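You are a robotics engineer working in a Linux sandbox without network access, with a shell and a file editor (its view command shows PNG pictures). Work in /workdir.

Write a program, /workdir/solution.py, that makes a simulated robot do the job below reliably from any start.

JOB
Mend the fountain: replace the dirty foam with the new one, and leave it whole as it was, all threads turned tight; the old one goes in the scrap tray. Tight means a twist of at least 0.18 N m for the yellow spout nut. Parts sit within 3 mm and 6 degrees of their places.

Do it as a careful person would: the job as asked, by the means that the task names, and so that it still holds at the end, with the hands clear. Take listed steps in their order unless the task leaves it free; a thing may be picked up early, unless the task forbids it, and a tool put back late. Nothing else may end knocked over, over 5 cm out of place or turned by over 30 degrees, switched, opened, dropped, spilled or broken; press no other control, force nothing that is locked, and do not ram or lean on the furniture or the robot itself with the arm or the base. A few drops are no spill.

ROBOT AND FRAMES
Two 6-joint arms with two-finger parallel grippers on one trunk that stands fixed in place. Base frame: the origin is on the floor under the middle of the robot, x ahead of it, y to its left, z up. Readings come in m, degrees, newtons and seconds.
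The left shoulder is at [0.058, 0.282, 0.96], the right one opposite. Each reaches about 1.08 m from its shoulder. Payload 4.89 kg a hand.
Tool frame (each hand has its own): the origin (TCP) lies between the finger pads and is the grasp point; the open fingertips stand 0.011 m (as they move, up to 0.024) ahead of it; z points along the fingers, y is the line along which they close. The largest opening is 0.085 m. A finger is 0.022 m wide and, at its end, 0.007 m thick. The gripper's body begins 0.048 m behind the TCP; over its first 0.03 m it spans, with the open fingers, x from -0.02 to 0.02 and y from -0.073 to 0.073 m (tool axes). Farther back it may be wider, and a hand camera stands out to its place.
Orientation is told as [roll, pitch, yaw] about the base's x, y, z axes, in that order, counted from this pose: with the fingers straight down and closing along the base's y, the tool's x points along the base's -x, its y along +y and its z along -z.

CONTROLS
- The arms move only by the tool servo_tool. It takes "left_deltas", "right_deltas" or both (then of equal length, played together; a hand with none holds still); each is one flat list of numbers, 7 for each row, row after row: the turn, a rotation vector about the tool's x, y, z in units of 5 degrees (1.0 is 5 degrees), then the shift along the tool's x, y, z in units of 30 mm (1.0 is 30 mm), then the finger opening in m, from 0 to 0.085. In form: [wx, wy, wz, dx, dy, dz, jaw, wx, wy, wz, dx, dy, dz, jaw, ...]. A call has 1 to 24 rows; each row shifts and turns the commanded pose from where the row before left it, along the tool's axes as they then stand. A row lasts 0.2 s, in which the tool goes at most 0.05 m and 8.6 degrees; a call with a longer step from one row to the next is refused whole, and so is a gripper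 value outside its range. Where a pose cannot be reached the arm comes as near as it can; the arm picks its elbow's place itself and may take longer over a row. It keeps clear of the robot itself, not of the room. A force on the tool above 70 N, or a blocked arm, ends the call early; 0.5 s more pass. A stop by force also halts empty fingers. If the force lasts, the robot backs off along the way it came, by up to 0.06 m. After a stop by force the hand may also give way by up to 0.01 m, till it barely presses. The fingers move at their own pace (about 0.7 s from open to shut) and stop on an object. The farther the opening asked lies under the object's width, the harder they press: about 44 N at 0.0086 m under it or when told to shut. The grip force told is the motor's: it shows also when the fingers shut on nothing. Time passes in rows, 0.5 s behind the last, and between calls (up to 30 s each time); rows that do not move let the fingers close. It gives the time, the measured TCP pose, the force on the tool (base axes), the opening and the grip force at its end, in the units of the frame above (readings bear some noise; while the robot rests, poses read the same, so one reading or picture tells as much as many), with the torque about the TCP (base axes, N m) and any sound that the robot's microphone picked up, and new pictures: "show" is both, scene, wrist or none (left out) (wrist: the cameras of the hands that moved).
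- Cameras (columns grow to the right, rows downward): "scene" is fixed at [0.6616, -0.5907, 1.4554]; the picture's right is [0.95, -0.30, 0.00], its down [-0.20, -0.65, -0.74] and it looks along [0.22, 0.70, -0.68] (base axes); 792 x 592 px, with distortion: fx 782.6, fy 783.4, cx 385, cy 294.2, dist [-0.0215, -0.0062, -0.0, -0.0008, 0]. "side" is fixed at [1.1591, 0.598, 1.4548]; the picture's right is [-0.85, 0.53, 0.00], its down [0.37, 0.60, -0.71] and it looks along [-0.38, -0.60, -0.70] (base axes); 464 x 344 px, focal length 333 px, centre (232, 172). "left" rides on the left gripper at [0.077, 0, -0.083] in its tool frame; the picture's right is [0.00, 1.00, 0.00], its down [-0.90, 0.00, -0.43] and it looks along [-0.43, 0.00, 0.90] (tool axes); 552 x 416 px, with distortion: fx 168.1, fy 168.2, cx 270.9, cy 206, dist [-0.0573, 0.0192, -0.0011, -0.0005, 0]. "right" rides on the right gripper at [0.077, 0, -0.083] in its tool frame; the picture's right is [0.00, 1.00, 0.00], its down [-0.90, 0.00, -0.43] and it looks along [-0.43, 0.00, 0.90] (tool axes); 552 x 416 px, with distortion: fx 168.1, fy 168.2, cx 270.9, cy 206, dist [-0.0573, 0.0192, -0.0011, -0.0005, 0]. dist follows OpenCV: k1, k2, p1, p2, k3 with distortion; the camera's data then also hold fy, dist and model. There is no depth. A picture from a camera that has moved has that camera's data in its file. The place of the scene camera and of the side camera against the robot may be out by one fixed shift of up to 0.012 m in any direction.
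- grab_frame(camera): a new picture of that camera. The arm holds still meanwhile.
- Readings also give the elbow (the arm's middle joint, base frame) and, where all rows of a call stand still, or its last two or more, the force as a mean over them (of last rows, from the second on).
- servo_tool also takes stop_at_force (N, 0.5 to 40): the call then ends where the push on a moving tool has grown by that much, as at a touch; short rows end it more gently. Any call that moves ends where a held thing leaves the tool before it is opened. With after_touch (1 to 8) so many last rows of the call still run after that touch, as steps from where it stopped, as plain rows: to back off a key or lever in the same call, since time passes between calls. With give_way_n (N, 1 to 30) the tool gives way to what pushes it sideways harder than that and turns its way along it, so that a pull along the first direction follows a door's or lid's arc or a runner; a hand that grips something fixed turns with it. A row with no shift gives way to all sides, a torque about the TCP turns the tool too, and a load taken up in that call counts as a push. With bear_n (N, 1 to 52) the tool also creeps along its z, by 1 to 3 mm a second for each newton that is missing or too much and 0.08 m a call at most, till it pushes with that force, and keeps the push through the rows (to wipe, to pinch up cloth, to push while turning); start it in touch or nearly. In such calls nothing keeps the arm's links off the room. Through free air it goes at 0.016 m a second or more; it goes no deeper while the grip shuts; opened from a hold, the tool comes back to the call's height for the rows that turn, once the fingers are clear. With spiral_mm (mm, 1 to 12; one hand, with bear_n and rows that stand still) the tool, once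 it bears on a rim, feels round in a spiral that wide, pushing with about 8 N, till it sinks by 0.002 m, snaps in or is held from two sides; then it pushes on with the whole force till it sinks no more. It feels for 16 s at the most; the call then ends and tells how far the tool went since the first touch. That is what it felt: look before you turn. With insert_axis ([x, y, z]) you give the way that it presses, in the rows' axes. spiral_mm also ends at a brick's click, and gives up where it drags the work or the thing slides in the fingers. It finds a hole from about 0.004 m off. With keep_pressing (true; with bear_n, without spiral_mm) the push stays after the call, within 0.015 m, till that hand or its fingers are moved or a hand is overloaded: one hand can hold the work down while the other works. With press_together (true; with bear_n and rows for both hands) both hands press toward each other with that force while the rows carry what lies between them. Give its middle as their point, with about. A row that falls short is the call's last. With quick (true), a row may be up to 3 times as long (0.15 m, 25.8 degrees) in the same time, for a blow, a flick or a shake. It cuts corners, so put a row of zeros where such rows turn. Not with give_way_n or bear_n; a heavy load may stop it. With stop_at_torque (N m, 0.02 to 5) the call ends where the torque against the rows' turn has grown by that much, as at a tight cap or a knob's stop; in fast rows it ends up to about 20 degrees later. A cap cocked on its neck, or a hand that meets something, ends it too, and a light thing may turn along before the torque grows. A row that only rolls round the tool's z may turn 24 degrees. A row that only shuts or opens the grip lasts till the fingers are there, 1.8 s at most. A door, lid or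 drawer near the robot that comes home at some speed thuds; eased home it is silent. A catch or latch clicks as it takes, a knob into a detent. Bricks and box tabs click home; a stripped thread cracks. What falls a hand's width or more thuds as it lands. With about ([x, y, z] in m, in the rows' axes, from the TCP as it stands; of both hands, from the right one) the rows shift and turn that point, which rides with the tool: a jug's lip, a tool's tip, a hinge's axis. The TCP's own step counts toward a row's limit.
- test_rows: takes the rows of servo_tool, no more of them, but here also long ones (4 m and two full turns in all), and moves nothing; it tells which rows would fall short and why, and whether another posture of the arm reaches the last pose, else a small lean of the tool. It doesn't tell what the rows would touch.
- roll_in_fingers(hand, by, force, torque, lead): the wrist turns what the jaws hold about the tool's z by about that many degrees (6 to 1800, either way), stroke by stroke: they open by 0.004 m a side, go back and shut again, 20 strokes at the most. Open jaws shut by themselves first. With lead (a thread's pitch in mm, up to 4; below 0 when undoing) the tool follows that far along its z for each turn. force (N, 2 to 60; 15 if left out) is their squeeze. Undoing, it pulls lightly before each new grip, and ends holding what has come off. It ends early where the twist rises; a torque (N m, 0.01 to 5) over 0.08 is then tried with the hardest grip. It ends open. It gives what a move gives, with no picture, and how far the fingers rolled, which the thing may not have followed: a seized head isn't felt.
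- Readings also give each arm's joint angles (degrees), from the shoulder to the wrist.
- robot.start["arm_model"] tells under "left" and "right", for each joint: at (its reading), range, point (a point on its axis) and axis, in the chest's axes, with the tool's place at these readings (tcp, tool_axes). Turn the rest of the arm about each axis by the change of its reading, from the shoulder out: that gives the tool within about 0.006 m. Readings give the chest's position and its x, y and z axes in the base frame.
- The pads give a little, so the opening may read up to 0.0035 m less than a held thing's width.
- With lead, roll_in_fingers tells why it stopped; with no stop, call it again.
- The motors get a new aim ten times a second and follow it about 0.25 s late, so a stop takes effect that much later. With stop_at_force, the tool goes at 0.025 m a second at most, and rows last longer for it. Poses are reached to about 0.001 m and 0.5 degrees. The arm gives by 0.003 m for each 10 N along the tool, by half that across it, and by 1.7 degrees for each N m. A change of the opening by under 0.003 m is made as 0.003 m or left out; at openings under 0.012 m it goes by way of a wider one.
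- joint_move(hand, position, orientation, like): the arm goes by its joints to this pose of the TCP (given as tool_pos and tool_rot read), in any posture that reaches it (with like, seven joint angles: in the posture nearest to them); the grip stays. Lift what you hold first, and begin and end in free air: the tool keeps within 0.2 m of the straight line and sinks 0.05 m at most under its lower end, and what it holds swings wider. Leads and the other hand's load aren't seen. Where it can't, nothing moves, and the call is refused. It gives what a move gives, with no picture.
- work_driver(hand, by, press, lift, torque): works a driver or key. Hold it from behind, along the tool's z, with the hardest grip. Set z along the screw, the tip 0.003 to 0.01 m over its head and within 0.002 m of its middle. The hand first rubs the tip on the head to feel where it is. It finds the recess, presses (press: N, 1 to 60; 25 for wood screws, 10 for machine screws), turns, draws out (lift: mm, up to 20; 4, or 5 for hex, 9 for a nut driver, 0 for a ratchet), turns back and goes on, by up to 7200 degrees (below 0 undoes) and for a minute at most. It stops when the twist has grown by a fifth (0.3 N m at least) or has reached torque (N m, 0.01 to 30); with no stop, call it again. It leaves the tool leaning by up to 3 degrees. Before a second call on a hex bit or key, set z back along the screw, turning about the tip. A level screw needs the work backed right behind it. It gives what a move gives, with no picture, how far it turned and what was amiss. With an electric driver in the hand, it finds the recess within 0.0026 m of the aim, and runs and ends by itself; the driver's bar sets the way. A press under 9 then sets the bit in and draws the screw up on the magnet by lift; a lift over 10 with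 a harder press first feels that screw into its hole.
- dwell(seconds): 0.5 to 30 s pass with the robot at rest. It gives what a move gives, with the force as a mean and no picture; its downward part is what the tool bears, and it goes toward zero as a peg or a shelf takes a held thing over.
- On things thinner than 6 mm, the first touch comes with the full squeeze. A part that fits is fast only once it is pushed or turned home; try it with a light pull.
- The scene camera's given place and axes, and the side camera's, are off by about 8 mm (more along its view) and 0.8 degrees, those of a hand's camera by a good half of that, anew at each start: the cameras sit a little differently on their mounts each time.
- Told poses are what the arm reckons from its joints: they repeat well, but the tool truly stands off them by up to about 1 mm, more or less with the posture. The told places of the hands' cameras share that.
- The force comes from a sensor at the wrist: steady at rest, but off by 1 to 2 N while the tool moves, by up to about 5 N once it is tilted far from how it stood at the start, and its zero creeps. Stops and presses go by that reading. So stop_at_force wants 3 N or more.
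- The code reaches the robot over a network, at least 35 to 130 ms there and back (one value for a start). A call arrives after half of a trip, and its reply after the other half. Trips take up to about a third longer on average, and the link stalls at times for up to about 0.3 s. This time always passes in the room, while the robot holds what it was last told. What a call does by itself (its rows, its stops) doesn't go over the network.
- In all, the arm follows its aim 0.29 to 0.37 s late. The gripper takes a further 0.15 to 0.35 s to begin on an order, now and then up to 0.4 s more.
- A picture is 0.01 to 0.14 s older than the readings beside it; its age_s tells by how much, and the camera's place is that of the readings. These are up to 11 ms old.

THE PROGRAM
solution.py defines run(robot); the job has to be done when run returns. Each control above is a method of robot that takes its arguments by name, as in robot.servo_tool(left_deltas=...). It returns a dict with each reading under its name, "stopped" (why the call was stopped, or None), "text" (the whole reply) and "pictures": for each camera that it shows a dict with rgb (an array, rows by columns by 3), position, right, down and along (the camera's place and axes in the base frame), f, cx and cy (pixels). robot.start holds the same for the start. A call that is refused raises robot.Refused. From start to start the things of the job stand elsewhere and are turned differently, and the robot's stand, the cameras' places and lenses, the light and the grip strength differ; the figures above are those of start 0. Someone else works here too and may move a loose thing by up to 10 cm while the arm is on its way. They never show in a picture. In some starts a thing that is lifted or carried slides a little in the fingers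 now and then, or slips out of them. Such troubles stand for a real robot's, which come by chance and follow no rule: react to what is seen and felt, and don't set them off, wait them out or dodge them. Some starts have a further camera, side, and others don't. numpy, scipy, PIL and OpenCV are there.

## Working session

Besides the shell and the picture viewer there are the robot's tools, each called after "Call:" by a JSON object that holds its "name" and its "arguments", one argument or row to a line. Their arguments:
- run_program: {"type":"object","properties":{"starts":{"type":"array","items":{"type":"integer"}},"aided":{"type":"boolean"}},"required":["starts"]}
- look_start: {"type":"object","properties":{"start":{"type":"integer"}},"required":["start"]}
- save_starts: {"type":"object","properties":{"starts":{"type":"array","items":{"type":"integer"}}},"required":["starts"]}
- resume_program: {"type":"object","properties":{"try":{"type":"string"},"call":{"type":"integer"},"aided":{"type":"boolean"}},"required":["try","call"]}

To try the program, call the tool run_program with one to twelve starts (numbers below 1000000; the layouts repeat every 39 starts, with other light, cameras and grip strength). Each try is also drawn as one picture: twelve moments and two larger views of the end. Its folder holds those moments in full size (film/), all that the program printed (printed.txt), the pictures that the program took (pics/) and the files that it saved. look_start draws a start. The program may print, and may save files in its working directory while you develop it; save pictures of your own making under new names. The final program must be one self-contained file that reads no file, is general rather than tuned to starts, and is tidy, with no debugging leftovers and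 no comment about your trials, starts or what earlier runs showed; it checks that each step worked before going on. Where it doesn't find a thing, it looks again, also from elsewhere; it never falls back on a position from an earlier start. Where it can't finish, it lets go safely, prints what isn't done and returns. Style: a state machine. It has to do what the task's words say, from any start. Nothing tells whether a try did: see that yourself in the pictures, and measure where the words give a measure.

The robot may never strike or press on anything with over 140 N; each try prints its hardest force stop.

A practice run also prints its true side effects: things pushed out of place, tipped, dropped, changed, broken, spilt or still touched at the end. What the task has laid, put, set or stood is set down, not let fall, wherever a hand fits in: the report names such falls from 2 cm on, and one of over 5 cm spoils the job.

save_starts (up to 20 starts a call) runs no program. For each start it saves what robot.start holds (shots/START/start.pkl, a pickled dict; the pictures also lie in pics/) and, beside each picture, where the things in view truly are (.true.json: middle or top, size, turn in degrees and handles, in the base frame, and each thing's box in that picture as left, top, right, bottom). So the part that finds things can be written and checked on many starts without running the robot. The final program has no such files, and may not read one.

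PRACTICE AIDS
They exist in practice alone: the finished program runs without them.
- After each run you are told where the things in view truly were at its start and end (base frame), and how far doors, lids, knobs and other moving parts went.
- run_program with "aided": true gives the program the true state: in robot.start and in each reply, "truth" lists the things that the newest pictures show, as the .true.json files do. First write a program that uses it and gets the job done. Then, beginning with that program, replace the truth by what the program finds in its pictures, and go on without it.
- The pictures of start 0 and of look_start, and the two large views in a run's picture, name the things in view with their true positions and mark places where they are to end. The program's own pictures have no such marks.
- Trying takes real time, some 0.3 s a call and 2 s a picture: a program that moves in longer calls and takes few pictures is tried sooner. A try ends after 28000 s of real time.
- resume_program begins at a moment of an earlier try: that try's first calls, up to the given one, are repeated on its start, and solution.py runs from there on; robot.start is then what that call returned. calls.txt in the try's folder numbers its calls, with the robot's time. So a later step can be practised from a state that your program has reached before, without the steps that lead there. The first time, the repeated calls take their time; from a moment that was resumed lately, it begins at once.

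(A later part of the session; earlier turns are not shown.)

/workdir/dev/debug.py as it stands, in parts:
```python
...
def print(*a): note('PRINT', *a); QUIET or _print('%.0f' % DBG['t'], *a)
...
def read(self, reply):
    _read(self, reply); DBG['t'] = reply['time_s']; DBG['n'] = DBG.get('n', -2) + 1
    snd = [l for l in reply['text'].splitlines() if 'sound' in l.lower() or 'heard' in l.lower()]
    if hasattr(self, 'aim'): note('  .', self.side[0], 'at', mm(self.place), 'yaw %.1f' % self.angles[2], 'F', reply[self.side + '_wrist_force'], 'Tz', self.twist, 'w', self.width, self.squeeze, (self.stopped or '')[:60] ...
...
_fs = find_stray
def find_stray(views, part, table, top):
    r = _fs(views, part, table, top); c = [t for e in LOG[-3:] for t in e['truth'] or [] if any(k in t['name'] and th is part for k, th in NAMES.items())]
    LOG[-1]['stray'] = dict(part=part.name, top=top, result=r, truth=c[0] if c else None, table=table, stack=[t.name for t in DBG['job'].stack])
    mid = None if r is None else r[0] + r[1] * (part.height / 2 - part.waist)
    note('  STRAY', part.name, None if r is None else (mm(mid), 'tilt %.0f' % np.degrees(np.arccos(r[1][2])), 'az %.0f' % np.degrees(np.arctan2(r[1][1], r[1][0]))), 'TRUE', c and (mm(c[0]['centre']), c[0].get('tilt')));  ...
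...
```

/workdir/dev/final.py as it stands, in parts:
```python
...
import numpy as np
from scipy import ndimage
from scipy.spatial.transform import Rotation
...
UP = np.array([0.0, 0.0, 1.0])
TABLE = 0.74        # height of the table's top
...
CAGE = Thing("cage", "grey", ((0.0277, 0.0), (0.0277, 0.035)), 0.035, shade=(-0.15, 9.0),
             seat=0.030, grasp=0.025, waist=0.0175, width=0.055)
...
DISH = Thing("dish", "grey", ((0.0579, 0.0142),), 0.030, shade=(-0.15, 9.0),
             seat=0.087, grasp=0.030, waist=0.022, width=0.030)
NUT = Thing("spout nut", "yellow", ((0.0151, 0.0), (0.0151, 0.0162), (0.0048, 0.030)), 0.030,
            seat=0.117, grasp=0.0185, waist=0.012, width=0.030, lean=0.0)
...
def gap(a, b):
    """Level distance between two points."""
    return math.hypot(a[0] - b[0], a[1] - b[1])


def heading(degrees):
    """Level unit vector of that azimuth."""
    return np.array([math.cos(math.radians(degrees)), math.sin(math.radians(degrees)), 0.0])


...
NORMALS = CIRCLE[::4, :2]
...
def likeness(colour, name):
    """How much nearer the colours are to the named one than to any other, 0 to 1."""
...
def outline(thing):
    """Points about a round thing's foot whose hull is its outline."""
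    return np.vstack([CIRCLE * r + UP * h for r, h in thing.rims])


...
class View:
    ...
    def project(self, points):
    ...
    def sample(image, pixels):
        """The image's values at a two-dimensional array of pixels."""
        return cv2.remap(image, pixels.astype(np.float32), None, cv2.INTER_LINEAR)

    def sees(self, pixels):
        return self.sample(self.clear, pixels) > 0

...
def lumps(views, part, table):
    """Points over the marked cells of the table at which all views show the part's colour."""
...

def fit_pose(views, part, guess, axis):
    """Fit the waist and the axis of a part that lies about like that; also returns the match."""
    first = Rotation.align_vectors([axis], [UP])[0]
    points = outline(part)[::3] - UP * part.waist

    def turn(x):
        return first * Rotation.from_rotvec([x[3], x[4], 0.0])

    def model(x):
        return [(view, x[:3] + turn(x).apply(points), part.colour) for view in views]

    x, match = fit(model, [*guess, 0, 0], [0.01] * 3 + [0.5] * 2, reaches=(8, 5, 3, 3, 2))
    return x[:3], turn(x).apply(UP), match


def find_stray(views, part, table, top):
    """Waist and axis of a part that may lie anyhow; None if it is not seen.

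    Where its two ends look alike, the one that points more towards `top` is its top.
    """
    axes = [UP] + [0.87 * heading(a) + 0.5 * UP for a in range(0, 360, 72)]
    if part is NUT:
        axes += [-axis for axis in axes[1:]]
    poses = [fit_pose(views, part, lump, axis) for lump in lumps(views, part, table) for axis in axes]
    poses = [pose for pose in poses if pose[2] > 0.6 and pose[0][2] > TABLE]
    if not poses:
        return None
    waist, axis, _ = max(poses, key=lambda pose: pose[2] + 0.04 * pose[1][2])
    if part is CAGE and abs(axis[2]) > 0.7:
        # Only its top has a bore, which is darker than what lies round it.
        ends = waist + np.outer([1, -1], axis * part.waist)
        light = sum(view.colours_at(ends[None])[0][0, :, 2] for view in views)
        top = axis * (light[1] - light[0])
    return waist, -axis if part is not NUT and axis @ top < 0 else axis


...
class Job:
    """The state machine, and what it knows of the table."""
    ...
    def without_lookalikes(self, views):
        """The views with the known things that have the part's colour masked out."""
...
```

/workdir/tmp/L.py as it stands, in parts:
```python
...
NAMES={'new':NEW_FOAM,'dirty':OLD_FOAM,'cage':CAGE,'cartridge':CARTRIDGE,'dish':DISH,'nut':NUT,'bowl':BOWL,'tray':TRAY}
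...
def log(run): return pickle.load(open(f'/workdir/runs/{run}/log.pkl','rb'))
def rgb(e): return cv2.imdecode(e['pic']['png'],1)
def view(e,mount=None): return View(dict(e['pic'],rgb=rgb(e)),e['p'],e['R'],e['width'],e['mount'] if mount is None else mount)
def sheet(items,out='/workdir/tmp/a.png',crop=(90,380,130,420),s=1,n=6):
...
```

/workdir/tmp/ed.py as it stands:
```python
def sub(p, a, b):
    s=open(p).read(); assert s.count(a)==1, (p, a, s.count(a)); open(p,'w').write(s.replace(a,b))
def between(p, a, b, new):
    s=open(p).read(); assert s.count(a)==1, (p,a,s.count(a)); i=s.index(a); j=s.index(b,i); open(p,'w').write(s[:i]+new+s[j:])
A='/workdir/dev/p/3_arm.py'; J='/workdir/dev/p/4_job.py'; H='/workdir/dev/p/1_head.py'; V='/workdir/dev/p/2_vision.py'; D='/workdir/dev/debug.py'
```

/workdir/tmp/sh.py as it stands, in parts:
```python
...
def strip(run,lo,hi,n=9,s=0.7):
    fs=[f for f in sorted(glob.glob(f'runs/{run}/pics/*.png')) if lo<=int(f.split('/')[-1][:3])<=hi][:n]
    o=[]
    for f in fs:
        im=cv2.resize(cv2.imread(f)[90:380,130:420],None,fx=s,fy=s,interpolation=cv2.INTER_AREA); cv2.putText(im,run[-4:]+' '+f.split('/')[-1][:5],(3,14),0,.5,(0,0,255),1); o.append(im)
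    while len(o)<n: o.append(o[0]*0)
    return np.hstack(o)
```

Call:
{"name": "run_program", "arguments": {
  "starts": [0,1,2,3,4,5],
  "aided": true
}}

```text
start 0: the program ran to its end; ended at 2209 s after 1129 calls; force stops 2, the hardest at 70 N; side effects: none; picture: runs/023_start0/film.png
truly, at the start (base frame, m): dog fountain bowl middle [0.757, 0.059, 0.806], turned -96.0 degrees; new foam middle [0.934, 0.197, 0.754], turned 178.0 degrees; white strainer cage middle [0.757, 0.059, 0.787], turned -96.0 degrees; cream drinking dish middle [0.757, 0.059, 0.842], turned -96.0 degrees; yellow spout nut middle [0.757, 0.059, 0.872], turned -96.0 degrees; dirty foam middle [0.757, 0.059, 0.784], turned -96.0 degrees; scrap tray top [0.915, -0.16, 0.744], turned -90.0 degrees
truly, at the end (base frame, m): dog fountain bowl middle [0.758, 0.059, 0.806], turned -96.0 degrees; new foam middle [0.934, 0.197, 0.754], turned 178.0 degrees; white strainer cage middle [0.759, 0.06, 0.787], turned -100.0 degrees; black carbon cartridge middle [0.781, 0.104, 0.773], turned -41.0 degrees; cream drinking dish middle [0.894, 0.307, 0.755], turned -78.0 degrees; yellow spout nut middle [0.785, 0.255, 0.755], turned 78.0 degrees; dirty foam middle [0.759, 0.06, 0.784], turned -96.0 degrees; scrap tray top [0.915, -0.16, 0.744], turned -90.0 degrees

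start 1: the program ran to its end; ended at 527 s after 293 calls; force stops 0; side effects: none; picture: runs/023_start1/film.png
truly, at the start (base frame, m): dog fountain bowl middle [0.867, 0.287, 0.806], turned -136.0 degrees; new foam middle [0.707, -0.005, 0.754], turned -157.0 degrees; white strainer cage middle [0.867, 0.287, 0.787], turned -136.0 degrees; black carbon cartridge middle [0.867, 0.287, 0.816], turned -136.0 degrees; cream drinking dish middle [0.867, 0.287, 0.842], turned -136.0 degrees; yellow spout nut middle [0.867, 0.287, 0.872], turned -136.0 degrees; dirty foam middle [0.867, 0.287, 0.784], turned -136.0 degrees; scrap tray top [0.813, 0.061, 0.744], turned -1.0 degrees; scrap tray middle [0.813, 0.061, 0.75], turned -1.0 degrees
truly, at the end (base frame, m): dog fountain bowl middle [0.867, 0.287, 0.806], turned -136.0 degrees; new foam middle [0.707, -0.005, 0.754], turned -157.0 degrees; white strainer cage middle [0.725, 0.66, 0.757], turned -104.0 degrees; black carbon cartridge middle [0.739, 0.585, 0.751], turned 127.0 degrees; cream drinking dish middle [0.884, 0.532, 0.755], turned -115.0 degrees; yellow spout nut middle [0.772, 0.483, 0.755], turned -173.0 degrees; dirty foam middle [0.813, 0.064, 0.758], turned -126.0 degrees; scrap tray top [0.813, 0.061, 0.744], turned -1.0 degrees; scrap tray middle [0.813, 0.061, 0.75], turned -1.0 degrees; leaflet middle [1.172, 0.312, 0.873], turned -85.0 degrees

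start 2: the program ran to its end; ended at 813 s after 529 calls; force stops 0; side effects: none; picture: runs/023_start2/film.png
truly, at the start (base frame, m): dog fountain bowl middle [0.853, 0.164, 0.806], turned -89.0 degrees; new foam middle [0.822, -0.038, 0.754], turned 33.0 degrees; white strainer cage middle [0.853, 0.164, 0.787], turned -89.0 degrees; black carbon cartridge middle [0.853, 0.164, 0.816], turned -89.0 degrees; cream drinking dish middle [0.853, 0.164, 0.842], turned -89.0 degrees; yellow spout nut middle [0.853, 0.164, 0.872], turned -89.0 degrees; dirty foam middle [0.853, 0.164, 0.784], turned -89.0 degrees; scrap tray top [0.965, -0.11, 0.744], turned -90.0 degrees
truly, at the end (base frame, m): dog fountain bowl middle [0.853, 0.164, 0.806], turned -89.0 degrees; new foam middle [0.822, -0.038, 0.754], turned 33.0 degrees; white strainer cage middle [0.826, 0.451, 0.757], turned -68.0 degrees; black carbon cartridge middle [0.852, 0.224, 0.773], turned -179.0 degrees; cream drinking dish middle [0.886, 0.146, 0.801], turned -102.0 degrees; yellow spout nut middle [0.786, 0.36, 0.755], turned 83.0 degrees; dirty foam middle [0.853, 0.164, 0.784], turned -89.0 degrees; scrap tray top [0.965, -0.11, 0.744], turned -90.0 degrees

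start 3: the program ran to its end; ended at 2220 s after 1293 calls; force stops 0; side effects: none; picture: runs/023_start3/film.png
truly, at the start (base frame, m): dog fountain bowl middle [0.842, -0.029, 0.806], turned -118.0 degrees; new foam middle [0.8, -0.242, 0.754], turned -8.0 degrees; white strainer cage middle [0.842, -0.029, 0.787], turned -118.0 degrees; black carbon cartridge middle [0.842, -0.029, 0.816], turned -118.0 degrees; cream drinking dish middle [0.842, -0.029, 0.842], turned -118.0 degrees; yellow spout nut middle [0.842, -0.029, 0.872], turned -118.0 degrees; dirty foam middle [0.842, -0.029, 0.784], turned -118.0 degrees; scrap tray top [0.915, -0.26, 0.744], turned -90.0 degrees
truly, at the end (base frame, m): dog fountain bowl middle [0.842, -0.03, 0.806], turned -118.0 degrees; new foam middle [0.8, -0.242, 0.754], turned -8.0 degrees; white strainer cage middle [0.843, -0.029, 0.787], turned -116.0 degrees; black carbon cartridge middle [0.875, -0.079, 0.773], turned -135.0 degrees; cream drinking dish middle [0.742, 0.076, 0.755], turned -116.0 degrees; yellow spout nut middle [0.727, -0.163, 0.755], turned -55.0 degrees; dirty foam middle [0.843, -0.03, 0.784], turned -118.0 degrees; scrap tray top [0.915, -0.26, 0.744], turned -90.0 degrees

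start 4: the program ran to its end; ended at 1164 s after 651 calls; force stops 0; side effects: none; picture: runs/023_start4/film.png
truly, at the start (base frame, m): dog fountain bowl middle [0.909, 0.203, 0.806], turned -64.0 degrees; new foam middle [0.725, 0.013, 0.754], turned -140.0 degrees; white strainer cage middle [0.909, 0.203, 0.787], turned -64.0 degrees; black carbon cartridge middle [0.909, 0.203, 0.816], turned -64.0 degrees; cream drinking dish middle [0.909, 0.203, 0.842], turned -64.0 degrees; yellow spout nut middle [0.909, 0.203, 0.872], turned -64.0 degrees; dirty foam middle [0.909, 0.203, 0.784], turned -64.0 degrees; scrap tray top [0.965, -0.11, 0.744], turned -90.0 degrees
truly, at the end (base frame, m): dog fountain bowl middle [0.908, 0.204, 0.806], turned -62.0 degrees; new foam middle [0.725, 0.013, 0.754], turned -140.0 degrees; white strainer cage middle [0.756, 0.511, 0.757], turned 26.0 degrees; black carbon cartridge middle [0.757, 0.3, 0.751], turned -41.0 degrees; cream drinking dish middle [0.893, 0.452, 0.755], turned -50.0 degrees; yellow spout nut middle [0.786, 0.404, 0.755], turned 79.0 degrees; dirty foam middle [0.963, -0.112, 0.758], turned -108.0 degrees; scrap tray top [0.965, -0.11, 0.744], turned -90.0 degrees; scrap tray middle [0.965, -0.11, 0.75], turned -90.0 degrees; leaflet middle [1.193, 0.188, 0.873], turned -82.0 degrees

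start 5: the program ran to its end; ended at 855 s after 524 calls; force stops 0; side effects: fountain old foam was dropped, not set down; picture: runs/023_start5/film.png
truly, at the start (base frame, m): dog fountain bowl middle [0.887, 0.234, 0.806], turned -88.0 degrees; new foam middle [0.85, 0.011, 0.754], turned 49.0 degrees; white strainer cage middle [0.887, 0.234, 0.787], turned -88.0 degrees; black carbon cartridge middle [0.887, 0.234, 0.816], turned -88.0 degrees; cream drinking dish middle [0.887, 0.234, 0.842], turned -88.0 degrees; yellow spout nut middle [0.887, 0.234, 0.872], turned -88.0 degrees; dirty foam middle [0.887, 0.234, 0.784], turned -88.0 degrees; scrap tray top [0.915, -0.11, 0.744], turned -90.0 degrees
truly, at the end (base frame, m): dog fountain bowl middle [0.887, 0.234, 0.806], turned -88.0 degrees; new foam middle [0.85, 0.011, 0.754], turned 49.0 degrees; white strainer cage middle [0.939, 0.241, 0.786], turned -83.0 degrees; black carbon cartridge middle [0.909, 0.192, 0.771], turned 135.0 degrees; cream drinking dish middle [0.741, 0.435, 0.755], turned -84.0 degrees; yellow spout nut middle [0.859, 0.442, 0.755], turned 34.0 degrees; dirty foam middle [0.843, 0.537, 0.761], turned -90.0 degrees; scrap tray top [0.915, -0.11, 0.744], turned -90.0 degrees
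```

```bash
cd /workdir; cat > tmp/tr.sh <<'E'
#!/bin/bash
# summary of a run's traces
for d in $(ls -d /workdir/runs/$1_start* | sort -V); do echo "== $(basename $d)"; grep 'PRINT\|STRAY\|GRIP' $d/trace.txt | sed 's/PRINT //; s/; the commanded.*//; s/stopped in row//; s/ #[0-9]*//; s/\.[0-9]\b//g; s/  */ /g' | cut -c1-${3:-130} | head -${2:-24}; done
E
chmod +x tmp/tr.sh; tmp/tr.sh 023 22
```

```text
== 023_start0
 130 DROP spout nut bowl [-4, -30, 91] 11
 145 STRAY spout nut ([752, 26, 847], 'tilt 4', 'az 77') TRUE ([753, 28, 849], 11)
 145 judge: the spout nut does not stand on the table
 145 GRIP left [77. 10. 4. 0.]
 186 STRAY spout nut ([785, 255, 752], 'tilt 3', 'az 85') TRUE ([785, 255, 755], 0)
 208 DROP dish table [136, 248, 0] 0
 220 STRAY dish ([893, 307, 755], 'tilt 3', 'az 141') TRUE ([894, 307, 755], 0)
 243 DROP cartridge bowl [19, 47, 0] 90
 257 STRAY cartridge ([776, 103, 773], 'tilt 79', 'az -123') TRUE ([777, 106, 773], 90)
 257 judge: the cartridge does not stand on the table
 257 GRIP left [-123. 55. 79. 0.]
 277 rescue: the left arm falls short
 302 STRAY cartridge ([776, 103, 772], 'tilt 77', 'az -122') TRUE ([777, 106, 773], 90)
 302 judge: the cartridge does not stand on the table
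 302 GRIP left [-122. 55. 77. 0.]
 322 rescue: the left arm falls short
 348 STRAY cartridge ([777, 105, 774], 'tilt 88', 'az 60') TRUE ([777, 106, 773], 90)
 348 judge: the cartridge does not stand on the table
 348 GRIP left [-120. -35. -88. 0.]
 371 rescue: something is in the way to the cartridge
 395 STRAY cartridge ([776, 103, 772], 'tilt 77', 'az -122') TRUE ([777, 106, 773], 90)
 395 judge: the cartridge does not stand on the table
== 023_start1
 133 DROP spout nut table [-151, 220, -5] 90
 148 STRAY spout nut ([715, 505, 758], 'tilt 26', 'az -166') TRUE ([715, 507, 755], 90)
 159 STRAY spout nut ([714, 506, 756], 'tilt 45', 'az -168') TRUE ([715, 507, 755], 90)
 159 judge: the spout nut does not stand on the table
 159 GRIP left [ 12. -15. -45. 0.]
 208 STRAY spout nut ([771, 482, 754], 'tilt 5', 'az -140') TRUE ([772, 483, 755], 0)
 229 DROP dish table [16, 245, -0] 0
 243 STRAY dish ([885, 530, 756], 'tilt 2', 'az -42') TRUE ([884, 532, 755], 0)
 270 DROP cartridge table [-131, 347, -11] 90
 282 STRAY cartridge ([735, 635, 763], 'tilt 86', 'az 115') TRUE ([736, 634, 765], 90)
 282 judge: the cartridge does not stand on the table
 282 GRIP left [-65. -35. -86. 0.]
 349 STRAY cartridge ([738, 584, 751], 'tilt 3', 'az 81') TRUE ([739, 585, 751], 0)
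 379 DROP cage table [-142, 373, -0] 0
 393 STRAY cage ([725, 658, 758], 'tilt 4', 'az 67') TRUE ([725, 660, 757], 0)
 405 STRAY cage ([725, 659, 758], 'tilt 3', 'az 42') TRUE ([725, 660, 757], 0)
 436 DROP dirty foam bowl [-47, 25, 6] 25
 448 STRAY dirty foam ([821, 311, 766], 'tilt 49', 'az -27') TRUE ([820, 312, 770], 25)
 448 judge: the dirty foam does not stand on the table
 448 GRIP left [153. -5. -49. 0.]
 494 STRAY dirty foam ([711, 194, 752], 'tilt 6', 'az -159') TRUE ([711, 194, 754], 0)
== 023_start2
 127 DROP spout nut bowl [40, 33, 100] 0
 138 STRAY spout nut ([894, 196, 854], 'tilt 5', 'az 92') TRUE ([894, 197, 856], 0)
 138 judge: the spout nut does not stand on the table
 138 GRIP left [92. 10. 5. 0.]
 179 STRAY spout nut ([786, 359, 754], 'tilt 7', 'az 30') TRUE ([786, 360, 755], 0)
 198 DROP dish bowl [39, -21, -20] 76
 212 STRAY dish None TRUE ([893, 142, 803], 76)
 223 STRAY dish ([889, 142, 806], 'tilt 73', 'az -35') TRUE ([893, 142, 803], 76)
 223 judge: the dish does not stand on the table
 223 GRIP left [-5. -5. 0. 70.]
 236 rescue: something is in the way to the dish
 243 search: the left arm falls short
 246 search: the left arm falls short
 251 search: the left arm falls short
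 264 STRAY dish ([891, 140, 803], 'tilt 71', 'az -36') TRUE ([893, 141, 803], 76)
 264 judge: the dish does not stand on the table
 264 GRIP left [-6. -5. 0. 69.]
 277 rescue: something is in the way to the dish
 283 search: the left arm falls short
 287 search: the left arm falls short
 300 STRAY dish None TRUE ([893, 141, 803], 76)
 312 STRAY dish None TRUE ([893, 141, 803], 76)
== 023_start3
 150 DROP spout nut table [71, -222, -7] 126
 163 STRAY spout nut ([915, -250, 754], 'tilt 133', 'az -62') TRUE ([913, -251, 758], 126)
 176 STRAY spout nut ([913, -249, 754], 'tilt 137', 'az -68') TRUE ([913, -251, 758], 126)
 176 judge: the spout nut does not stand on the table
 176 GRIP right [112. -10. -47. -90.]
 241 STRAY spout nut ([722, -164, 759], 'tilt 22', 'az -165') TRUE ([727, -163, 755], 90)
 261 DROP dish bowl [-99, 104, -0] 0
 275 STRAY dish ([741, 77, 757], 'tilt 3', 'az 118') TRUE ([742, 76, 755], 0)
 288 STRAY dish ([740, 78, 757], 'tilt 5', 'az 145') TRUE ([742, 76, 755], 0)
 309 DROP cartridge bowl [30, -50, -0] 90
 320 STRAY cartridge ([871, -78, 772], 'tilt 86', 'az 131') TRUE ([872, -79, 773], 90)
 320 judge: the cartridge does not stand on the table
 320 GRIP right [-124. 55. 0. -73.]
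 331 rescue: something is in the way to the cartridge
 343 STRAY cartridge ([872, -79, 771], 'tilt 85', 'az 130') TRUE ([872, -79, 773], 90)
 343 judge: the cartridge does not stand on the table
 343 GRIP right [-110. 10. 0. -80.]
 354 rescue: something is in the way to the cartridge
 367 STRAY cartridge ([871, -78, 772], 'tilt 88', 'az 132') TRUE ([872, -79, 773], 90)
 367 judge: the cartridge does not stand on the table
 367 GRIP right [-123. 55. 0. -84.]
 378 rescue: something is in the way to the cartridge
== 023_start4
 133 DROP spout nut bowl [-25, 29, 91] 20
 148 STRAY spout nut ([882, 231, 850], 'tilt 21', 'az -48') TRUE ([883, 232, 851], 20)
 148 judge: the spout nut does not stand on the table
 148 GRIP left [132. 0. -21. 0.]
 188 STRAY spout nut ([786, 404, 753], 'tilt 0', 'az 28') TRUE ([786, 404, 755], 0)
 210 DROP dish table [-15, 248, -0] 0
 224 STRAY dish ([892, 450, 756], 'tilt 3', 'az -137') TRUE ([893, 452, 755], 0)
 247 DROP cartridge bowl [-36, -36, 1] 53
 259 STRAY cartridge ([872, 167, 773], 'tilt 53', 'az -140') TRUE ([872, 167, 774], 53)
 259 judge: the cartridge does not stand on the table
 259 GRIP left [ 40. -15. -53. 0.]
 309 STRAY cartridge ([757, 300, 751], 'tilt 16', 'az 3') TRUE ([757, 300, 751], 0)
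 337 DROP cage bowl [-35, 43, 5] 120
 351 STRAY cage ([873, 246, 784], 'tilt 59', 'az -50') TRUE ([873, 247, 785], 120)
 351 judge: the cage does not stand on the table
 351 GRIP left [130. -5. -59. 0.]
 397 STRAY cage ([754, 510, 758], 'tilt 177', 'az 171') TRUE ([755, 511, 757], 180)
 397 judge: the cage does not stand on the table
 397 GRIP left [171. 55. 87. 90.]
 445 STRAY cage ([757, 511, 765], 'tilt 90', 'az 173') TRUE ([758, 512, 767], 90)
 445 judge: the cage does not stand on the table
 445 GRIP left [173. 55. 90. 0.]
== 023_start5
 134 DROP spout nut table [-27, 207, -0] 0
 146 STRAY spout nut ([859, 442, 753], 'tilt 1', 'az 76') TRUE ([859, 442, 755], 0)
 166 DROP dish bowl [82, 18, 56] 0
 180 STRAY dish ([968, 253, 811], 'tilt 3', 'az -176') TRUE ([969, 253, 812], 0)
 180 judge: the dish does not stand on the table
 180 GRIP left [154. 15. 2. 0.]
 227 STRAY dish ([741, 434, 755], 'tilt 3', 'az -145') TRUE ([741, 435, 755], 0)
 250 DROP cartridge bowl [22, -44, 2] 140
 263 STRAY cartridge ([909, 190, 772], 'tilt 41', 'az -68') TRUE ([909, 190, 772], 140)
 263 judge: the cartridge does not stand on the table
 263 GRIP left [112. 10. -41. 0.]
 276 rescue: something is in the way to the cartridge
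 290 STRAY cartridge ([909, 190, 772], 'tilt 41', 'az -67') TRUE ([909, 190, 772], 140)
 290 judge: the cartridge does not stand on the table
 290 GRIP left [ 98. 10. -40. 0.]
 302 rescue: something is in the way to the cartridge
 317 STRAY cartridge ([909, 190, 773], 'tilt 40', 'az -65') TRUE ([909, 190, 772], 140)
 317 judge: the cartridge does not stand on the table
 317 GRIP left [100. 10. -39. 0.]
 328 rescue: something is in the way to the cartridge
 343 STRAY cartridge ([909, 190, 773], 'tilt 42', 'az -66') TRUE ([909, 190, 772], 140)
 343 judge: the cartridge does not stand on the table
```

```bash
cd /workdir && grep -A9 'GRIP' runs/023_start0/trace.txt | sed -n '12,21p;34,43p' | cut -c1-210; grep -B1 -A1 '70 N\|force' runs/023_start0/trace.txt | grep -v 'grown' | grep -B1 -A1 'F \[[^]]*[0-9][0-9]\.' | head -8| cut -c1-200; echo; grep -A8 GRIP runs/023_start5/trace.txt | sed -n '11,19p' | cut -c1-200;  grep -A8 GRIP runs/023_start3/trace.txt | sed -n '21,29p' | cut -c1-200; grep -B6 'search: the left' runs/023_start2/trace.txt | head -8 | cut -c1-200
python - <<'E'
exec(open('/workdir/tmp/L.py').read())
it=[]
for run,name in (('023_start0','cartridge'),('023_start3','cartridge'),('023_start5','cartridge'),('023_start2','dish'),('023_start1','spout nut'),('023_start5','cage')):
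    L=log(run); i=[i for i,e in enumerate(L) if e.get('stray') and e['stray']['part']==name][0]
    for e in L[i-2:i+1]: e['tag']=run[-6:]; it.append(e)
sheet(it,crop=(90,290,170,380),s=1.45,n=6)
E
```

```text
 257.8 #142   GRIP left [-123.   55.   79.    0.]
 263.2 #143   . l at [648.2, 41.8, 944.3] yaw 142.2 F [0.7, 0.2, 0.3] Tz 0.0 w 0.0733 0.2 
 268.8 #144   . l at [648.4, 41.9, 944.2] yaw -44.7 F [0.6, -0.2, 0.2] Tz 0.01 w 0.0733 0.1 
 271.7 #145   . l at [648.5, 41.9, 944.0] yaw -122.9 F [0.3, 0.1, 0.9] Tz 0.01 w 0.0733 0.1 
 274.1 #146   . l at [776.1, 104.1, 940.2] yaw -123.2 F [2.5, -0.1, 1.2] Tz 0.16 w 0.0733 0.0 
 276.0 #147   . l at [775.0, 101.5, 834.2] yaw -122.1 F [-2.9, 0.1, 23.2] Tz -0.11 w 0.0733 0.0 
 277.3 #148   . l at [775.3, 101.5, 834.2] yaw -122.0 F [-9.1, 1.4, 42.3] Tz -0.38 w 0.0733 0.1 
 277.3 #148 PRINT rescue: the left arm falls short
 277.3 #148 STATE take_stock cartridge left
 278.3 #149   . l at [775.3, 101.5, 834.1] yaw -121.9 F [-8.7, 1.2, 42.0] Tz -0.35 w 0.0733 0.1 
 348.3 #185   GRIP left [-120.  -35.  -88.    0.]
 353.8 #186   . l at [641.1, 29.1, 944.0] yaw 140.8 F [0.8, -0.7, 0.5] Tz 0.02 w 0.0733 0.0 
 359.4 #187   . l at [641.2, 29.1, 943.9] yaw -48.6 F [0.3, 0.1, 0.5] Tz 0.02 w 0.0733 0.2 
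 362.2 #188   . l at [641.3, 29.1, 943.8] yaw -119.9 F [0.5, -0.2, 0.7] Tz 0.01 w 0.0733 0.0 
 364.2 #189   . l at [778.1, 105.8, 939.6] yaw -120.0 F [0.1, -0.5, 0.3] Tz 0.03 w 0.0733 0.1 
 365.6 #190   . l at [778.0, 105.6, 939.6] yaw -119.2 F [0.4, -0.3, 0.4] Tz 0.02 w 0.0733 0.1 
 367.3 #191   . l at [776.8, 105.7, 825.0] yaw -119.2 F [0.2, -0.2, 0.8] Tz 0.06 w 0.0733 0.0 
 368.7 #192   . l at [777.9, 106.2, 825.1] yaw -119.4 F [-0.4, -0.3, 0.6] Tz 0.09 w 0.0733 0.1 
 371.2 #193   . l at [778.5, 105.6, 792.1] yaw -119.2 F [-0.4, -2.1, 0.3] Tz 0.11 w 0.0733 0.1 stopped in row 9 (left hand): the force on the tool changed 
 371.2 #193 PRINT rescue: something is in the way to the cartridge

 263.8 #151   GRIP left [112.  10. -41.   0.]
 269.0 #152   . l at [907.9, 191.2, 938.7] yaw 112.9 F [0.0, -0.5, -0.4] Tz 0.04 w 0.0733 0.1 
 270.2 #153   . l at [909.9, 189.7, 939.9] yaw 112.3 F [0.4, -0.3, -0.9] Tz 0.04 w 0.0733 0.2 
 271.9 #154   . l at [909.9, 190.6, 824.1] yaw 112.3 F [0.6, -0.3, -0.5] Tz 0.03 w 0.0733 0.0 
 273.2 #155   . l at [910.0, 190.6, 824.3] yaw 112.3 F [0.5, 0.1, -0.8] Tz 0.03 w 0.0733 0.1 
 276.0 #156   . l at [909.0, 190.6, 782.2] yaw 112.3 F [-0.2, -0.8, 0.3] Tz 0.05 w 0.0733 0.1 stopped in row 11 (left hand): the force on the tool changed
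 276.0 #156 PRINT rescue: something is in the way to the cartridge
 276.0 #156 STATE take_stock cartridge left
 276.9 #157   . l at [909.2, 190.8, 782.2] yaw 112.3 F [0.7, 0.0, -0.4] Tz 0.01 w 0.0733 0.0 
 343.9 #188   GRIP right [-110.   10.    0.  -80.]
 348.9 #189   . r at [872.5, -78.7, 939.4] yaw -110.1 F [0.6, -0.1, -0.4] Tz 0.01 w 0.0729 0.1 
 350.1 #190   . r at [872.7, -79.6, 940.4] yaw -110.1 F [0.6, 0.0, -0.7] Tz 0.0 w 0.0729 0.0 
 351.8 #191   . r at [872.8, -79.5, 822.2] yaw -110.1 F [0.5, 0.1, 0.2] Tz 0.02 w 0.0729 0.1 
 352.9 #192   . r at [871.7, -79.1, 822.4] yaw -110.1 F [0.4, 0.2, 0.2] Tz 0.02 w 0.0729 0.1 
 354.7 #193   . r at [872.4, -78.6, 804.2] yaw -110.2 F [-0.1, -0.1, 1.6] Tz 0.03 w 0.0733 0.4 stopped in row 6 (right hand): the force on the tool changed
 354.7 #193 PRINT rescue: something is in the way to the cartridge
 354.7 #193 STATE take_stock cartridge right
 355.6 #194   . r at [872.4, -78.6, 804.3] yaw -110.1 F [-0.1, 0.1, 0.9] Tz 0.02 w 0.0733 0.2 
 237.7 #134   . l at [894.6, 139.5, 860.5] yaw -4.6 F [0.2, 0.2, 1.1] Tz -0.01 w 0.0525 0.1 
 239.0 #135   . l at [894.5, 139.5, 894.7] yaw -4.6 F [0.6, 0.0, -0.8] Tz 0.0 w 0.0525 0.1 
 239.0 #135 STATE search dish left
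 240.2 #136   . l at [894.5, 139.4, 952.6] yaw -4.6 F [0.2, 0.3, -0.2] Tz 0.0 w 0.0525 0.0 
 241.9 #137   . l at [905.2, 138.8, 940.3] yaw 22.8 F [1.1, 0.0, -0.2] Tz 0.02 w 0.0852 0.0 
 243.0 #138   . l at [903.4, 139.0, 939.9] yaw 26.6 F [0.7, 0.2, 0.4] Tz 0.01 w 0.0852 0.1 
 243.0 #138 PRINT search: the left arm falls short
 243.0 #138 STATE take_stock dish left
```

View /workdir/tmp/a.png

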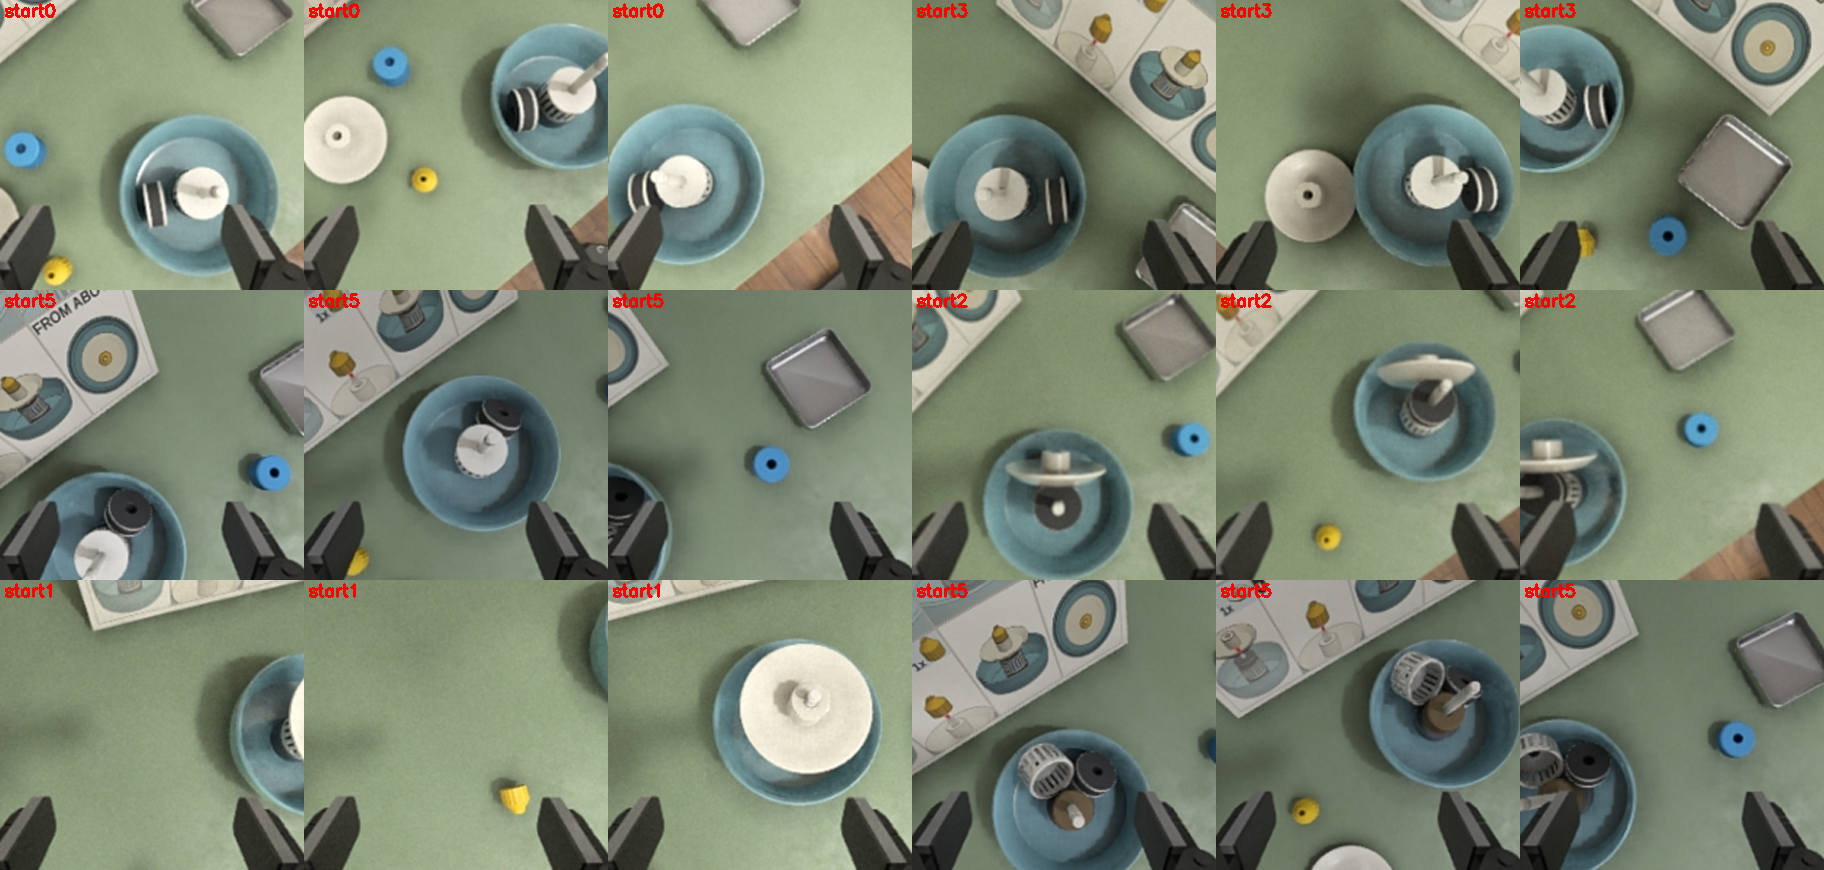

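```bash
cd /workdir && cat > tmp/strays.py <<'E'
exec(open('/workdir/tmp/L.py').read())
import os
BY={t.name:t for t in NAMES.values()}
def cases(prefixes):
    out=[]
    for run in sorted(os.listdir('/workdir/runs')):
        if run[:3] not in prefixes: continue
        L=log(run); seen=[]
        for i,e in enumerate(L):
            s=e.get('stray')
            if not s or not s['truth']: continue
            key=(s['part'],tuple(np.round(s['truth']['centre'],2)),tuple(np.round(e['p'],1)))
            if key in seen: continue
            seen.append(key); n=s.get('n',3); out.append((run,i,L[i-n+1:i+1],s))
    return out
def prep(es,s):
    j=Job.__new__(Job); j.part=BY[s['part']]; j.places={BY[k]:v for k,v in es[-1]['places'].items()}; j.stack=[BY[k] for k in s['stack']]
    return j.without_lookalikes([view(e) for e in es]), j.part
if __name__=='__main__':
  for run,i,es,s in cases(sys.argv[1].split(',')):
    if len(sys.argv)>2 and sys.argv[2] not in s['part']: continue
    tr=np.array(s['truth']['centre'])
    if gap(es[0]['place'],tr)>0.09: continue
    views,part=prep(es,s); t=time.time(); r=find_stray(views,part,s['table'],s['top'])
    tt=s['truth']['tilt']
    if r is None: print(run,i,part.name,None,tt); continue
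    tilt=np.degrees(np.arccos(r[1][2])); err=abs(tilt-tt) if part in (NUT,CAGE,DISH) else min(abs(tilt-tt),abs(180-tilt-tt))
    e=(r[0]+r[1]*(part.height/2-part.waist)-tr)*1000
    if err>10 or np.abs(e).max()>4 or len(sys.argv)>2: print(run,i,part.name,'tilt %.0f true %d'%(tilt,tt),e,'%.1fs'%(time.time()-t))
E
python tmp/strays.py 023; cat > tmp/t10.py <<'E'
exec(open('/workdir/tmp/strays.py').read().split("if __name__")[0])
ims=[]
for run,i,es,s in cases(['023']):
    tr=np.array(s['truth']['centre'])
    if 'nut' not in s['part'] or gap(es[0]['place'],tr)>0.09 or s['truth']['tilt']<45: continue
    views,part=prep(es,s); axes=[UP]+[0.87*heading(a)+0.5*UP for a in range(0,360,72)]; axes+=[-a for a in axes[1:]]
    P=[fit_pose(views,part,lumps(views,part,s['table'])[0],a) for a in axes]
    print(run,i,s['truth']['tilt'],[(round(np.degrees(np.arccos(p[1][2]))),round(float(p[2]),2)) for p in P])
    for e,v in zip(es,views):
        im=cv2.resize(rgb(e)[:,:,::-1],None,fx=7,fy=7,interpolation=cv2.INTER_CUBIC)
        cx,cy=(v.project(tr)*7).astype(int); ims.append(np.pad(im,((200,200),(200,200),(0,0)))[cy+100:cy+300,cx+100:cx+300].copy())
while len(ims)%9: ims.append(ims[0]*0)
cv2.imwrite('tmp/a.png',np.vstack([np.hstack(ims[i:i+9]) for i in range(0,len(ims),9)]))
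E
python tmp/t10.py
```

```text
023_start0 26 cartridge tilt 79 true 90 [-0.9  -2.21  0.87] 2.5s
023_start1 14 spout nut tilt 45 true 90 [-0.56 -1.03  1.8 ] 2.9s
023_start1 47 dirty foam tilt 49 true 25 [ 1.86 -0.38 -3.31] 4.6s
023_start2 20 dish None 76
023_start2 95 cartridge tilt 74 true 90 [ 28.3  -75.75  33.21] 2.7s
023_start3 14 spout nut tilt 137 true 126 [ 0.03  1.55 -3.22] 1.9s
023_start3 17 spout nut tilt 22 true 90 [-4.76 -1.49  4.05] 1.9s
023_start4 29 cartridge tilt 16 true 0 [0.03 0.05 0.11] 2.9s
023_start4 35 cage tilt 59 true 120 [ 0.07 -0.21 -0.44] 2.5s
023_start4 66 dirty foam tilt 87 true 90 [ 0.03 -1.59 -5.1 ] 3.4s
023_start5 89 cage tilt 55 true 127 [-0.59  0.21 -1.37] 5.1s
023_start5 95 dirty foam tilt 18 true 90 [1.89 0.65 1.46] 3.2s
023_start5 98 dirty foam tilt 87 true 90 [ 1.52 -0.74 -4.67] 3.3s
023_start1 14 90 [(15, 0.82), (25, 0.79), (30, 0.74), (45, 0.78), (45, 0.87), (39, 0.77), (118, 0.87), (165, 0.78), (147, 0.8), (140, 0.85), (143, 0.8)]
023_start3 14 126 [(12, 0.77), (10, 0.72), (57, 0.61), (34, 0.79), (15, 0.78), (66, 0.64), (158, 0.79), (137, 0.94), (137, 0.95), (151, 0.76), (161, 0.79)]
023_start3 17 90 [(17, 0.79), (30, 0.74), (52, 0.7), (80, 0.7), (22, 0.8), (23, 0.73), (139, 0.67), (143, 0.77), (160, 0.77), (98, 0.83), (172, 0.81)]
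```

View /workdir/tmp/a.png

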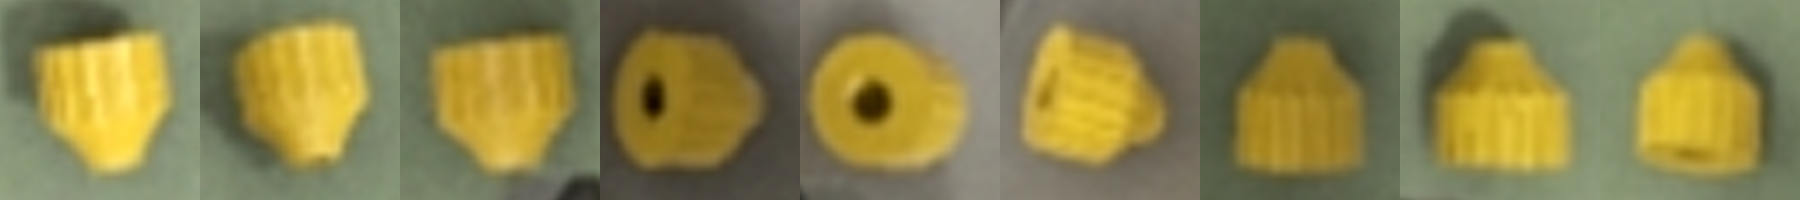

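```bash
cd /workdir && python - <<'E'
exec(open('tmp/ed.py').read())
between(V,'def fit_pose(','def find_stray(','''def fit_pose(views, part, guess, axes):
    """Waist and axis at which a part best covers its colour near a guess, and the overlap.

    The fit starts once from each of the axes.
    """
    points = outline(part)[::6] - UP * part.waist
    square = np.stack(np.mgrid[-20:21, -20:21], -1)
    samples = []
    for view in views:
        step = view.lens["f"] * (part.radius + 0.005) / ((guess - view.eye) @ view.axes[:, 2]) / 12
        pixels = view.project(guess) + square * step
        seen = view.sees(pixels)
        like = likeness(view.sample(view.colour, pixels), part.colour)
        samples.append((view, step, pixels[seen] @ NORMALS[::2].T, like[seen]))
    shown = np.concatenate([like for *_, like in samples])

    def cover(x, first):
        turned = x[:3] + (first * Rotation.from_rotvec([x[3], x[4], 0.0])).apply(points)
        outside = [((along - (view.project(turned) @ NORMALS[::2].T).max(0)).max(1) - x[5]) / step
                   for view, step, along, _ in samples]
        return np.clip(0.5 - np.concatenate(outside) / 2, 0, 1)

    fits = []
    for axis in axes:
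        first = Rotation.align_vectors([axis], [UP])[0]
        x = optimize.least_squares(lambda x: np.append(cover(x, first) - shown, 3 * x[5]),
                                   [*guess, 0, 0, 0], x_scale=[0.003] * 3 + [0.2] * 3,
                                   max_nfev=25, ftol=1e-3).x
        covered = cover(x, first)
        overlap = np.minimum(covered, shown).sum() / max(np.maximum(covered, shown).sum(), 300)
        fits.append((x[:3], (first * Rotation.from_rotvec([x[3], x[4], 0.0])).apply(UP), overlap))
    return max(fits, key=lambda pose: pose[2])


''')
sub(V,'''    poses = [fit_pose(views, part, lump, axis) for lump in lumps(views, part, table) for axis in axes]
    poses = [pose for pose in poses if pose[2] > 0.6 and pose[0][2] > TABLE]
    if not poses:
        return None
    waist, axis, _ = max(poses, key=lambda pose: pose[2] + 0.04 * pose[1][2])
''','''    poses = [fit_pose(views, part, lump, axes) for lump in lumps(views, part, table)]
    poses = [pose for pose in poses if pose[2] > 0.5 and pose[0][2] > TABLE]
    if not poses:
        return None
    waist, axis, _ = max(poses, key=lambda pose: pose[2])
''')
sub(H,'from scipy import ndimage','from scipy import ndimage, optimize')
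s=open('tmp/strays.py').read()
s=s.replace("  for run,i,es,s in cases(sys","  _fp=fit_pose; O=[]\n  def fit_pose(*a):\n    r=_fp(*a); O.append(round(float(r[2]),2)); return r\n  for run,i,es,s in cases(sys").replace("views,part=prep(es,s);","O.clear(); views,part=prep(es,s);").replace("e,'%.1fs'","e,O,'%.1fs'").replace("None,tt)","None,tt,O)").replace("if len(sys.argv)>2 and sys.argv[2] not in","if len(sys.argv)>2 and sys.argv[2].strip() not in")
open('tmp/strays.py','w').write(s)
E
python tmp/strays.py 023 ' '
```

```text
023_start0 11 spout nut tilt 17 true 11 [-0.38 -0.73 -0.4 ] [0.88] 3.9s
023_start0 14 spout nut tilt 175 true 0 [  0.24  -0.91 -15.67] [0.94] 3.8s
023_start0 20 dish tilt 3 true 0 [-0.38 -0.01  0.29] [0.89, 0.6, 0.5] 3.4s
023_start0 26 cartridge tilt 78 true 90 [-1.69 -2.18  3.27] [0.68, 0.44, 0.5, 0.59] 5.6s
023_start1 14 spout nut tilt 91 true 90 [ 0.26 -0.25 -1.11] [0.94] 3.1s
023_start1 17 spout nut tilt 5 true 0 [-0.56 -1.02 -0.13] [0.93] 3.0s
023_start1 23 dish tilt 1 true 0 [ 0.59 -0.32  0.5 ] [0.92, 0.53, 0.61] 4.6s
023_start1 29 cartridge tilt 89 true 90 [-1.69 -0.72  2.96] [0.89, 0.5, 0.6, 0.5] 5.4s
023_start1 32 cartridge tilt 20 true 0 [-0.82 -0.34  1.7 ] [0.94, 0.59, 0.5, 0.49] 6.4s
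023_start1 41 cage tilt 3 true 0 [ 0.05 -0.94  2.9 ] [0.92, 0.59, 0.58, 0.49] 7.5s
023_start1 47 dirty foam tilt 47 true 25 [ 1.92 -0.72  3.7 ] [0.88, 0.64, 0.63, 0.47] 6.5s
023_start1 50 dirty foam tilt 2 true 0 [ 0.04  0.33 -0.81] [0.94, 0.61, 0.58] 5.7s
023_start2 11 spout nut tilt 2 true 0 [ 0.78 -0.24 -0.93] [0.9] 4.2s
023_start2 14 spout nut tilt 5 true 0 [-0.56 -0.38 -0.6 ] [0.93] 4.0s
023_start2 20 dish tilt 81 true 76 [-10.66   4.07  -8.12] [0.5] 4.1s
023_start2 26 dish None 76 [0.5]
023_start2 95 cartridge tilt 85 true 90 [-0.08 -2.7   5.65] [0.57, 0.74, 0.45, 0.5] 5.2s
023_start2 100 cage tilt 3 true 0 [-0.41 -1.06  2.67] [0.93, 0.69, 0.7, 0.54] 6.5s
023_start3 14 spout nut tilt 130 true 126 [ 0.08  1.05 -3.05] [0.91] 3.0s
023_start3 17 spout nut tilt 107 true 90 [ 0.63  1.49 -1.11] [0.91] 3.4s
023_start3 26 dish tilt 4 true 0 [-1.82  0.91  3.31] [0.74] 2.2s
023_start3 32 cartridge tilt 62 true 90 [239.33 209.33  51.55] [0.64, 0.75, 0.54, 0.41] 6.9s
023_start4 11 spout nut tilt 22 true 20 [-0.04 -0.23 -0.87] [0.91] 3.4s
023_start4 14 spout nut tilt 7 true 0 [-0.1   0.82 -1.7 ] [0.94] 3.5s
023_start4 20 dish tilt 2 true 0 [-0.7  -0.55 -0.14] [0.91, 0.54] 4.1s
023_start4 26 cartridge tilt 55 true 53 [0.84 1.55 1.85] [0.8, 0.74, 0.43, 0.58] 8.8s
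023_start4 29 cartridge tilt 21 true 0 [-0.16 -0.13  1.62] [0.93, 0.59, 0.75, 0.52] 7.0s
023_start4 35 cage tilt 55 true 120 [-0.85 -0.37  1.43] [0.86, 0.5, 0.57] 6.5s
023_start4 38 cage tilt 178 true 180 [-0.49 -0.56  1.76] [0.92, 0.66, 0.56, 0.8] 4.7s
023_start4 41 cage tilt 91 true 90 [-0.51 -0.69  0.09] [0.95, 0.67, 0.56, 0.8] 4.8s
023_start4 54 dirty foam tilt 48 true 16 [ 0.16 -0.86  5.11] [0.88, 0.54, 0.52, 0.64] 4.3s
023_start4 66 dirty foam tilt 89 true 90 [ 0.11 -0.31  0.48] [0.93, 0.51, 0.48, 0.65] 5.5s
023_start4 102 dirty foam tilt 2 true 0 [-0.19 -0.73 -0.24] [0.93, 0.52, 0.63, 0.52] 5.6s
023_start5 11 spout nut tilt 2 true 0 [-0.25  0.41 -0.52] [0.94] 3.2s
023_start5 17 dish tilt 15 true 0 [4.39 0.51 9.41] [0.54] 2.3s
023_start5 20 dish tilt 2 true 0 [ 0.32  0.26 -0.25] [0.9, 0.6] 3.1s
023_start5 26 cartridge tilt 46 true 140 [-0.24  1.76  4.7 ] [0.81, 0.66, 0.48, 0.42] 6.4s
023_start5 89 cage tilt 51 true 127 [-1.14 -1.22  0.86] [0.72, 0.67, 0.69, 0.48] 5.2s
023_start5 95 dirty foam tilt 89 true 90 [ 0.43 -0.13 -0.1 ] [0.94, 0.5, 0.52] 5.3s
023_start5 98 dirty foam tilt 88 true 90 [ 1.06 -0.2  -1.16] [0.94, 0.52, 0.5] 5.7s
```

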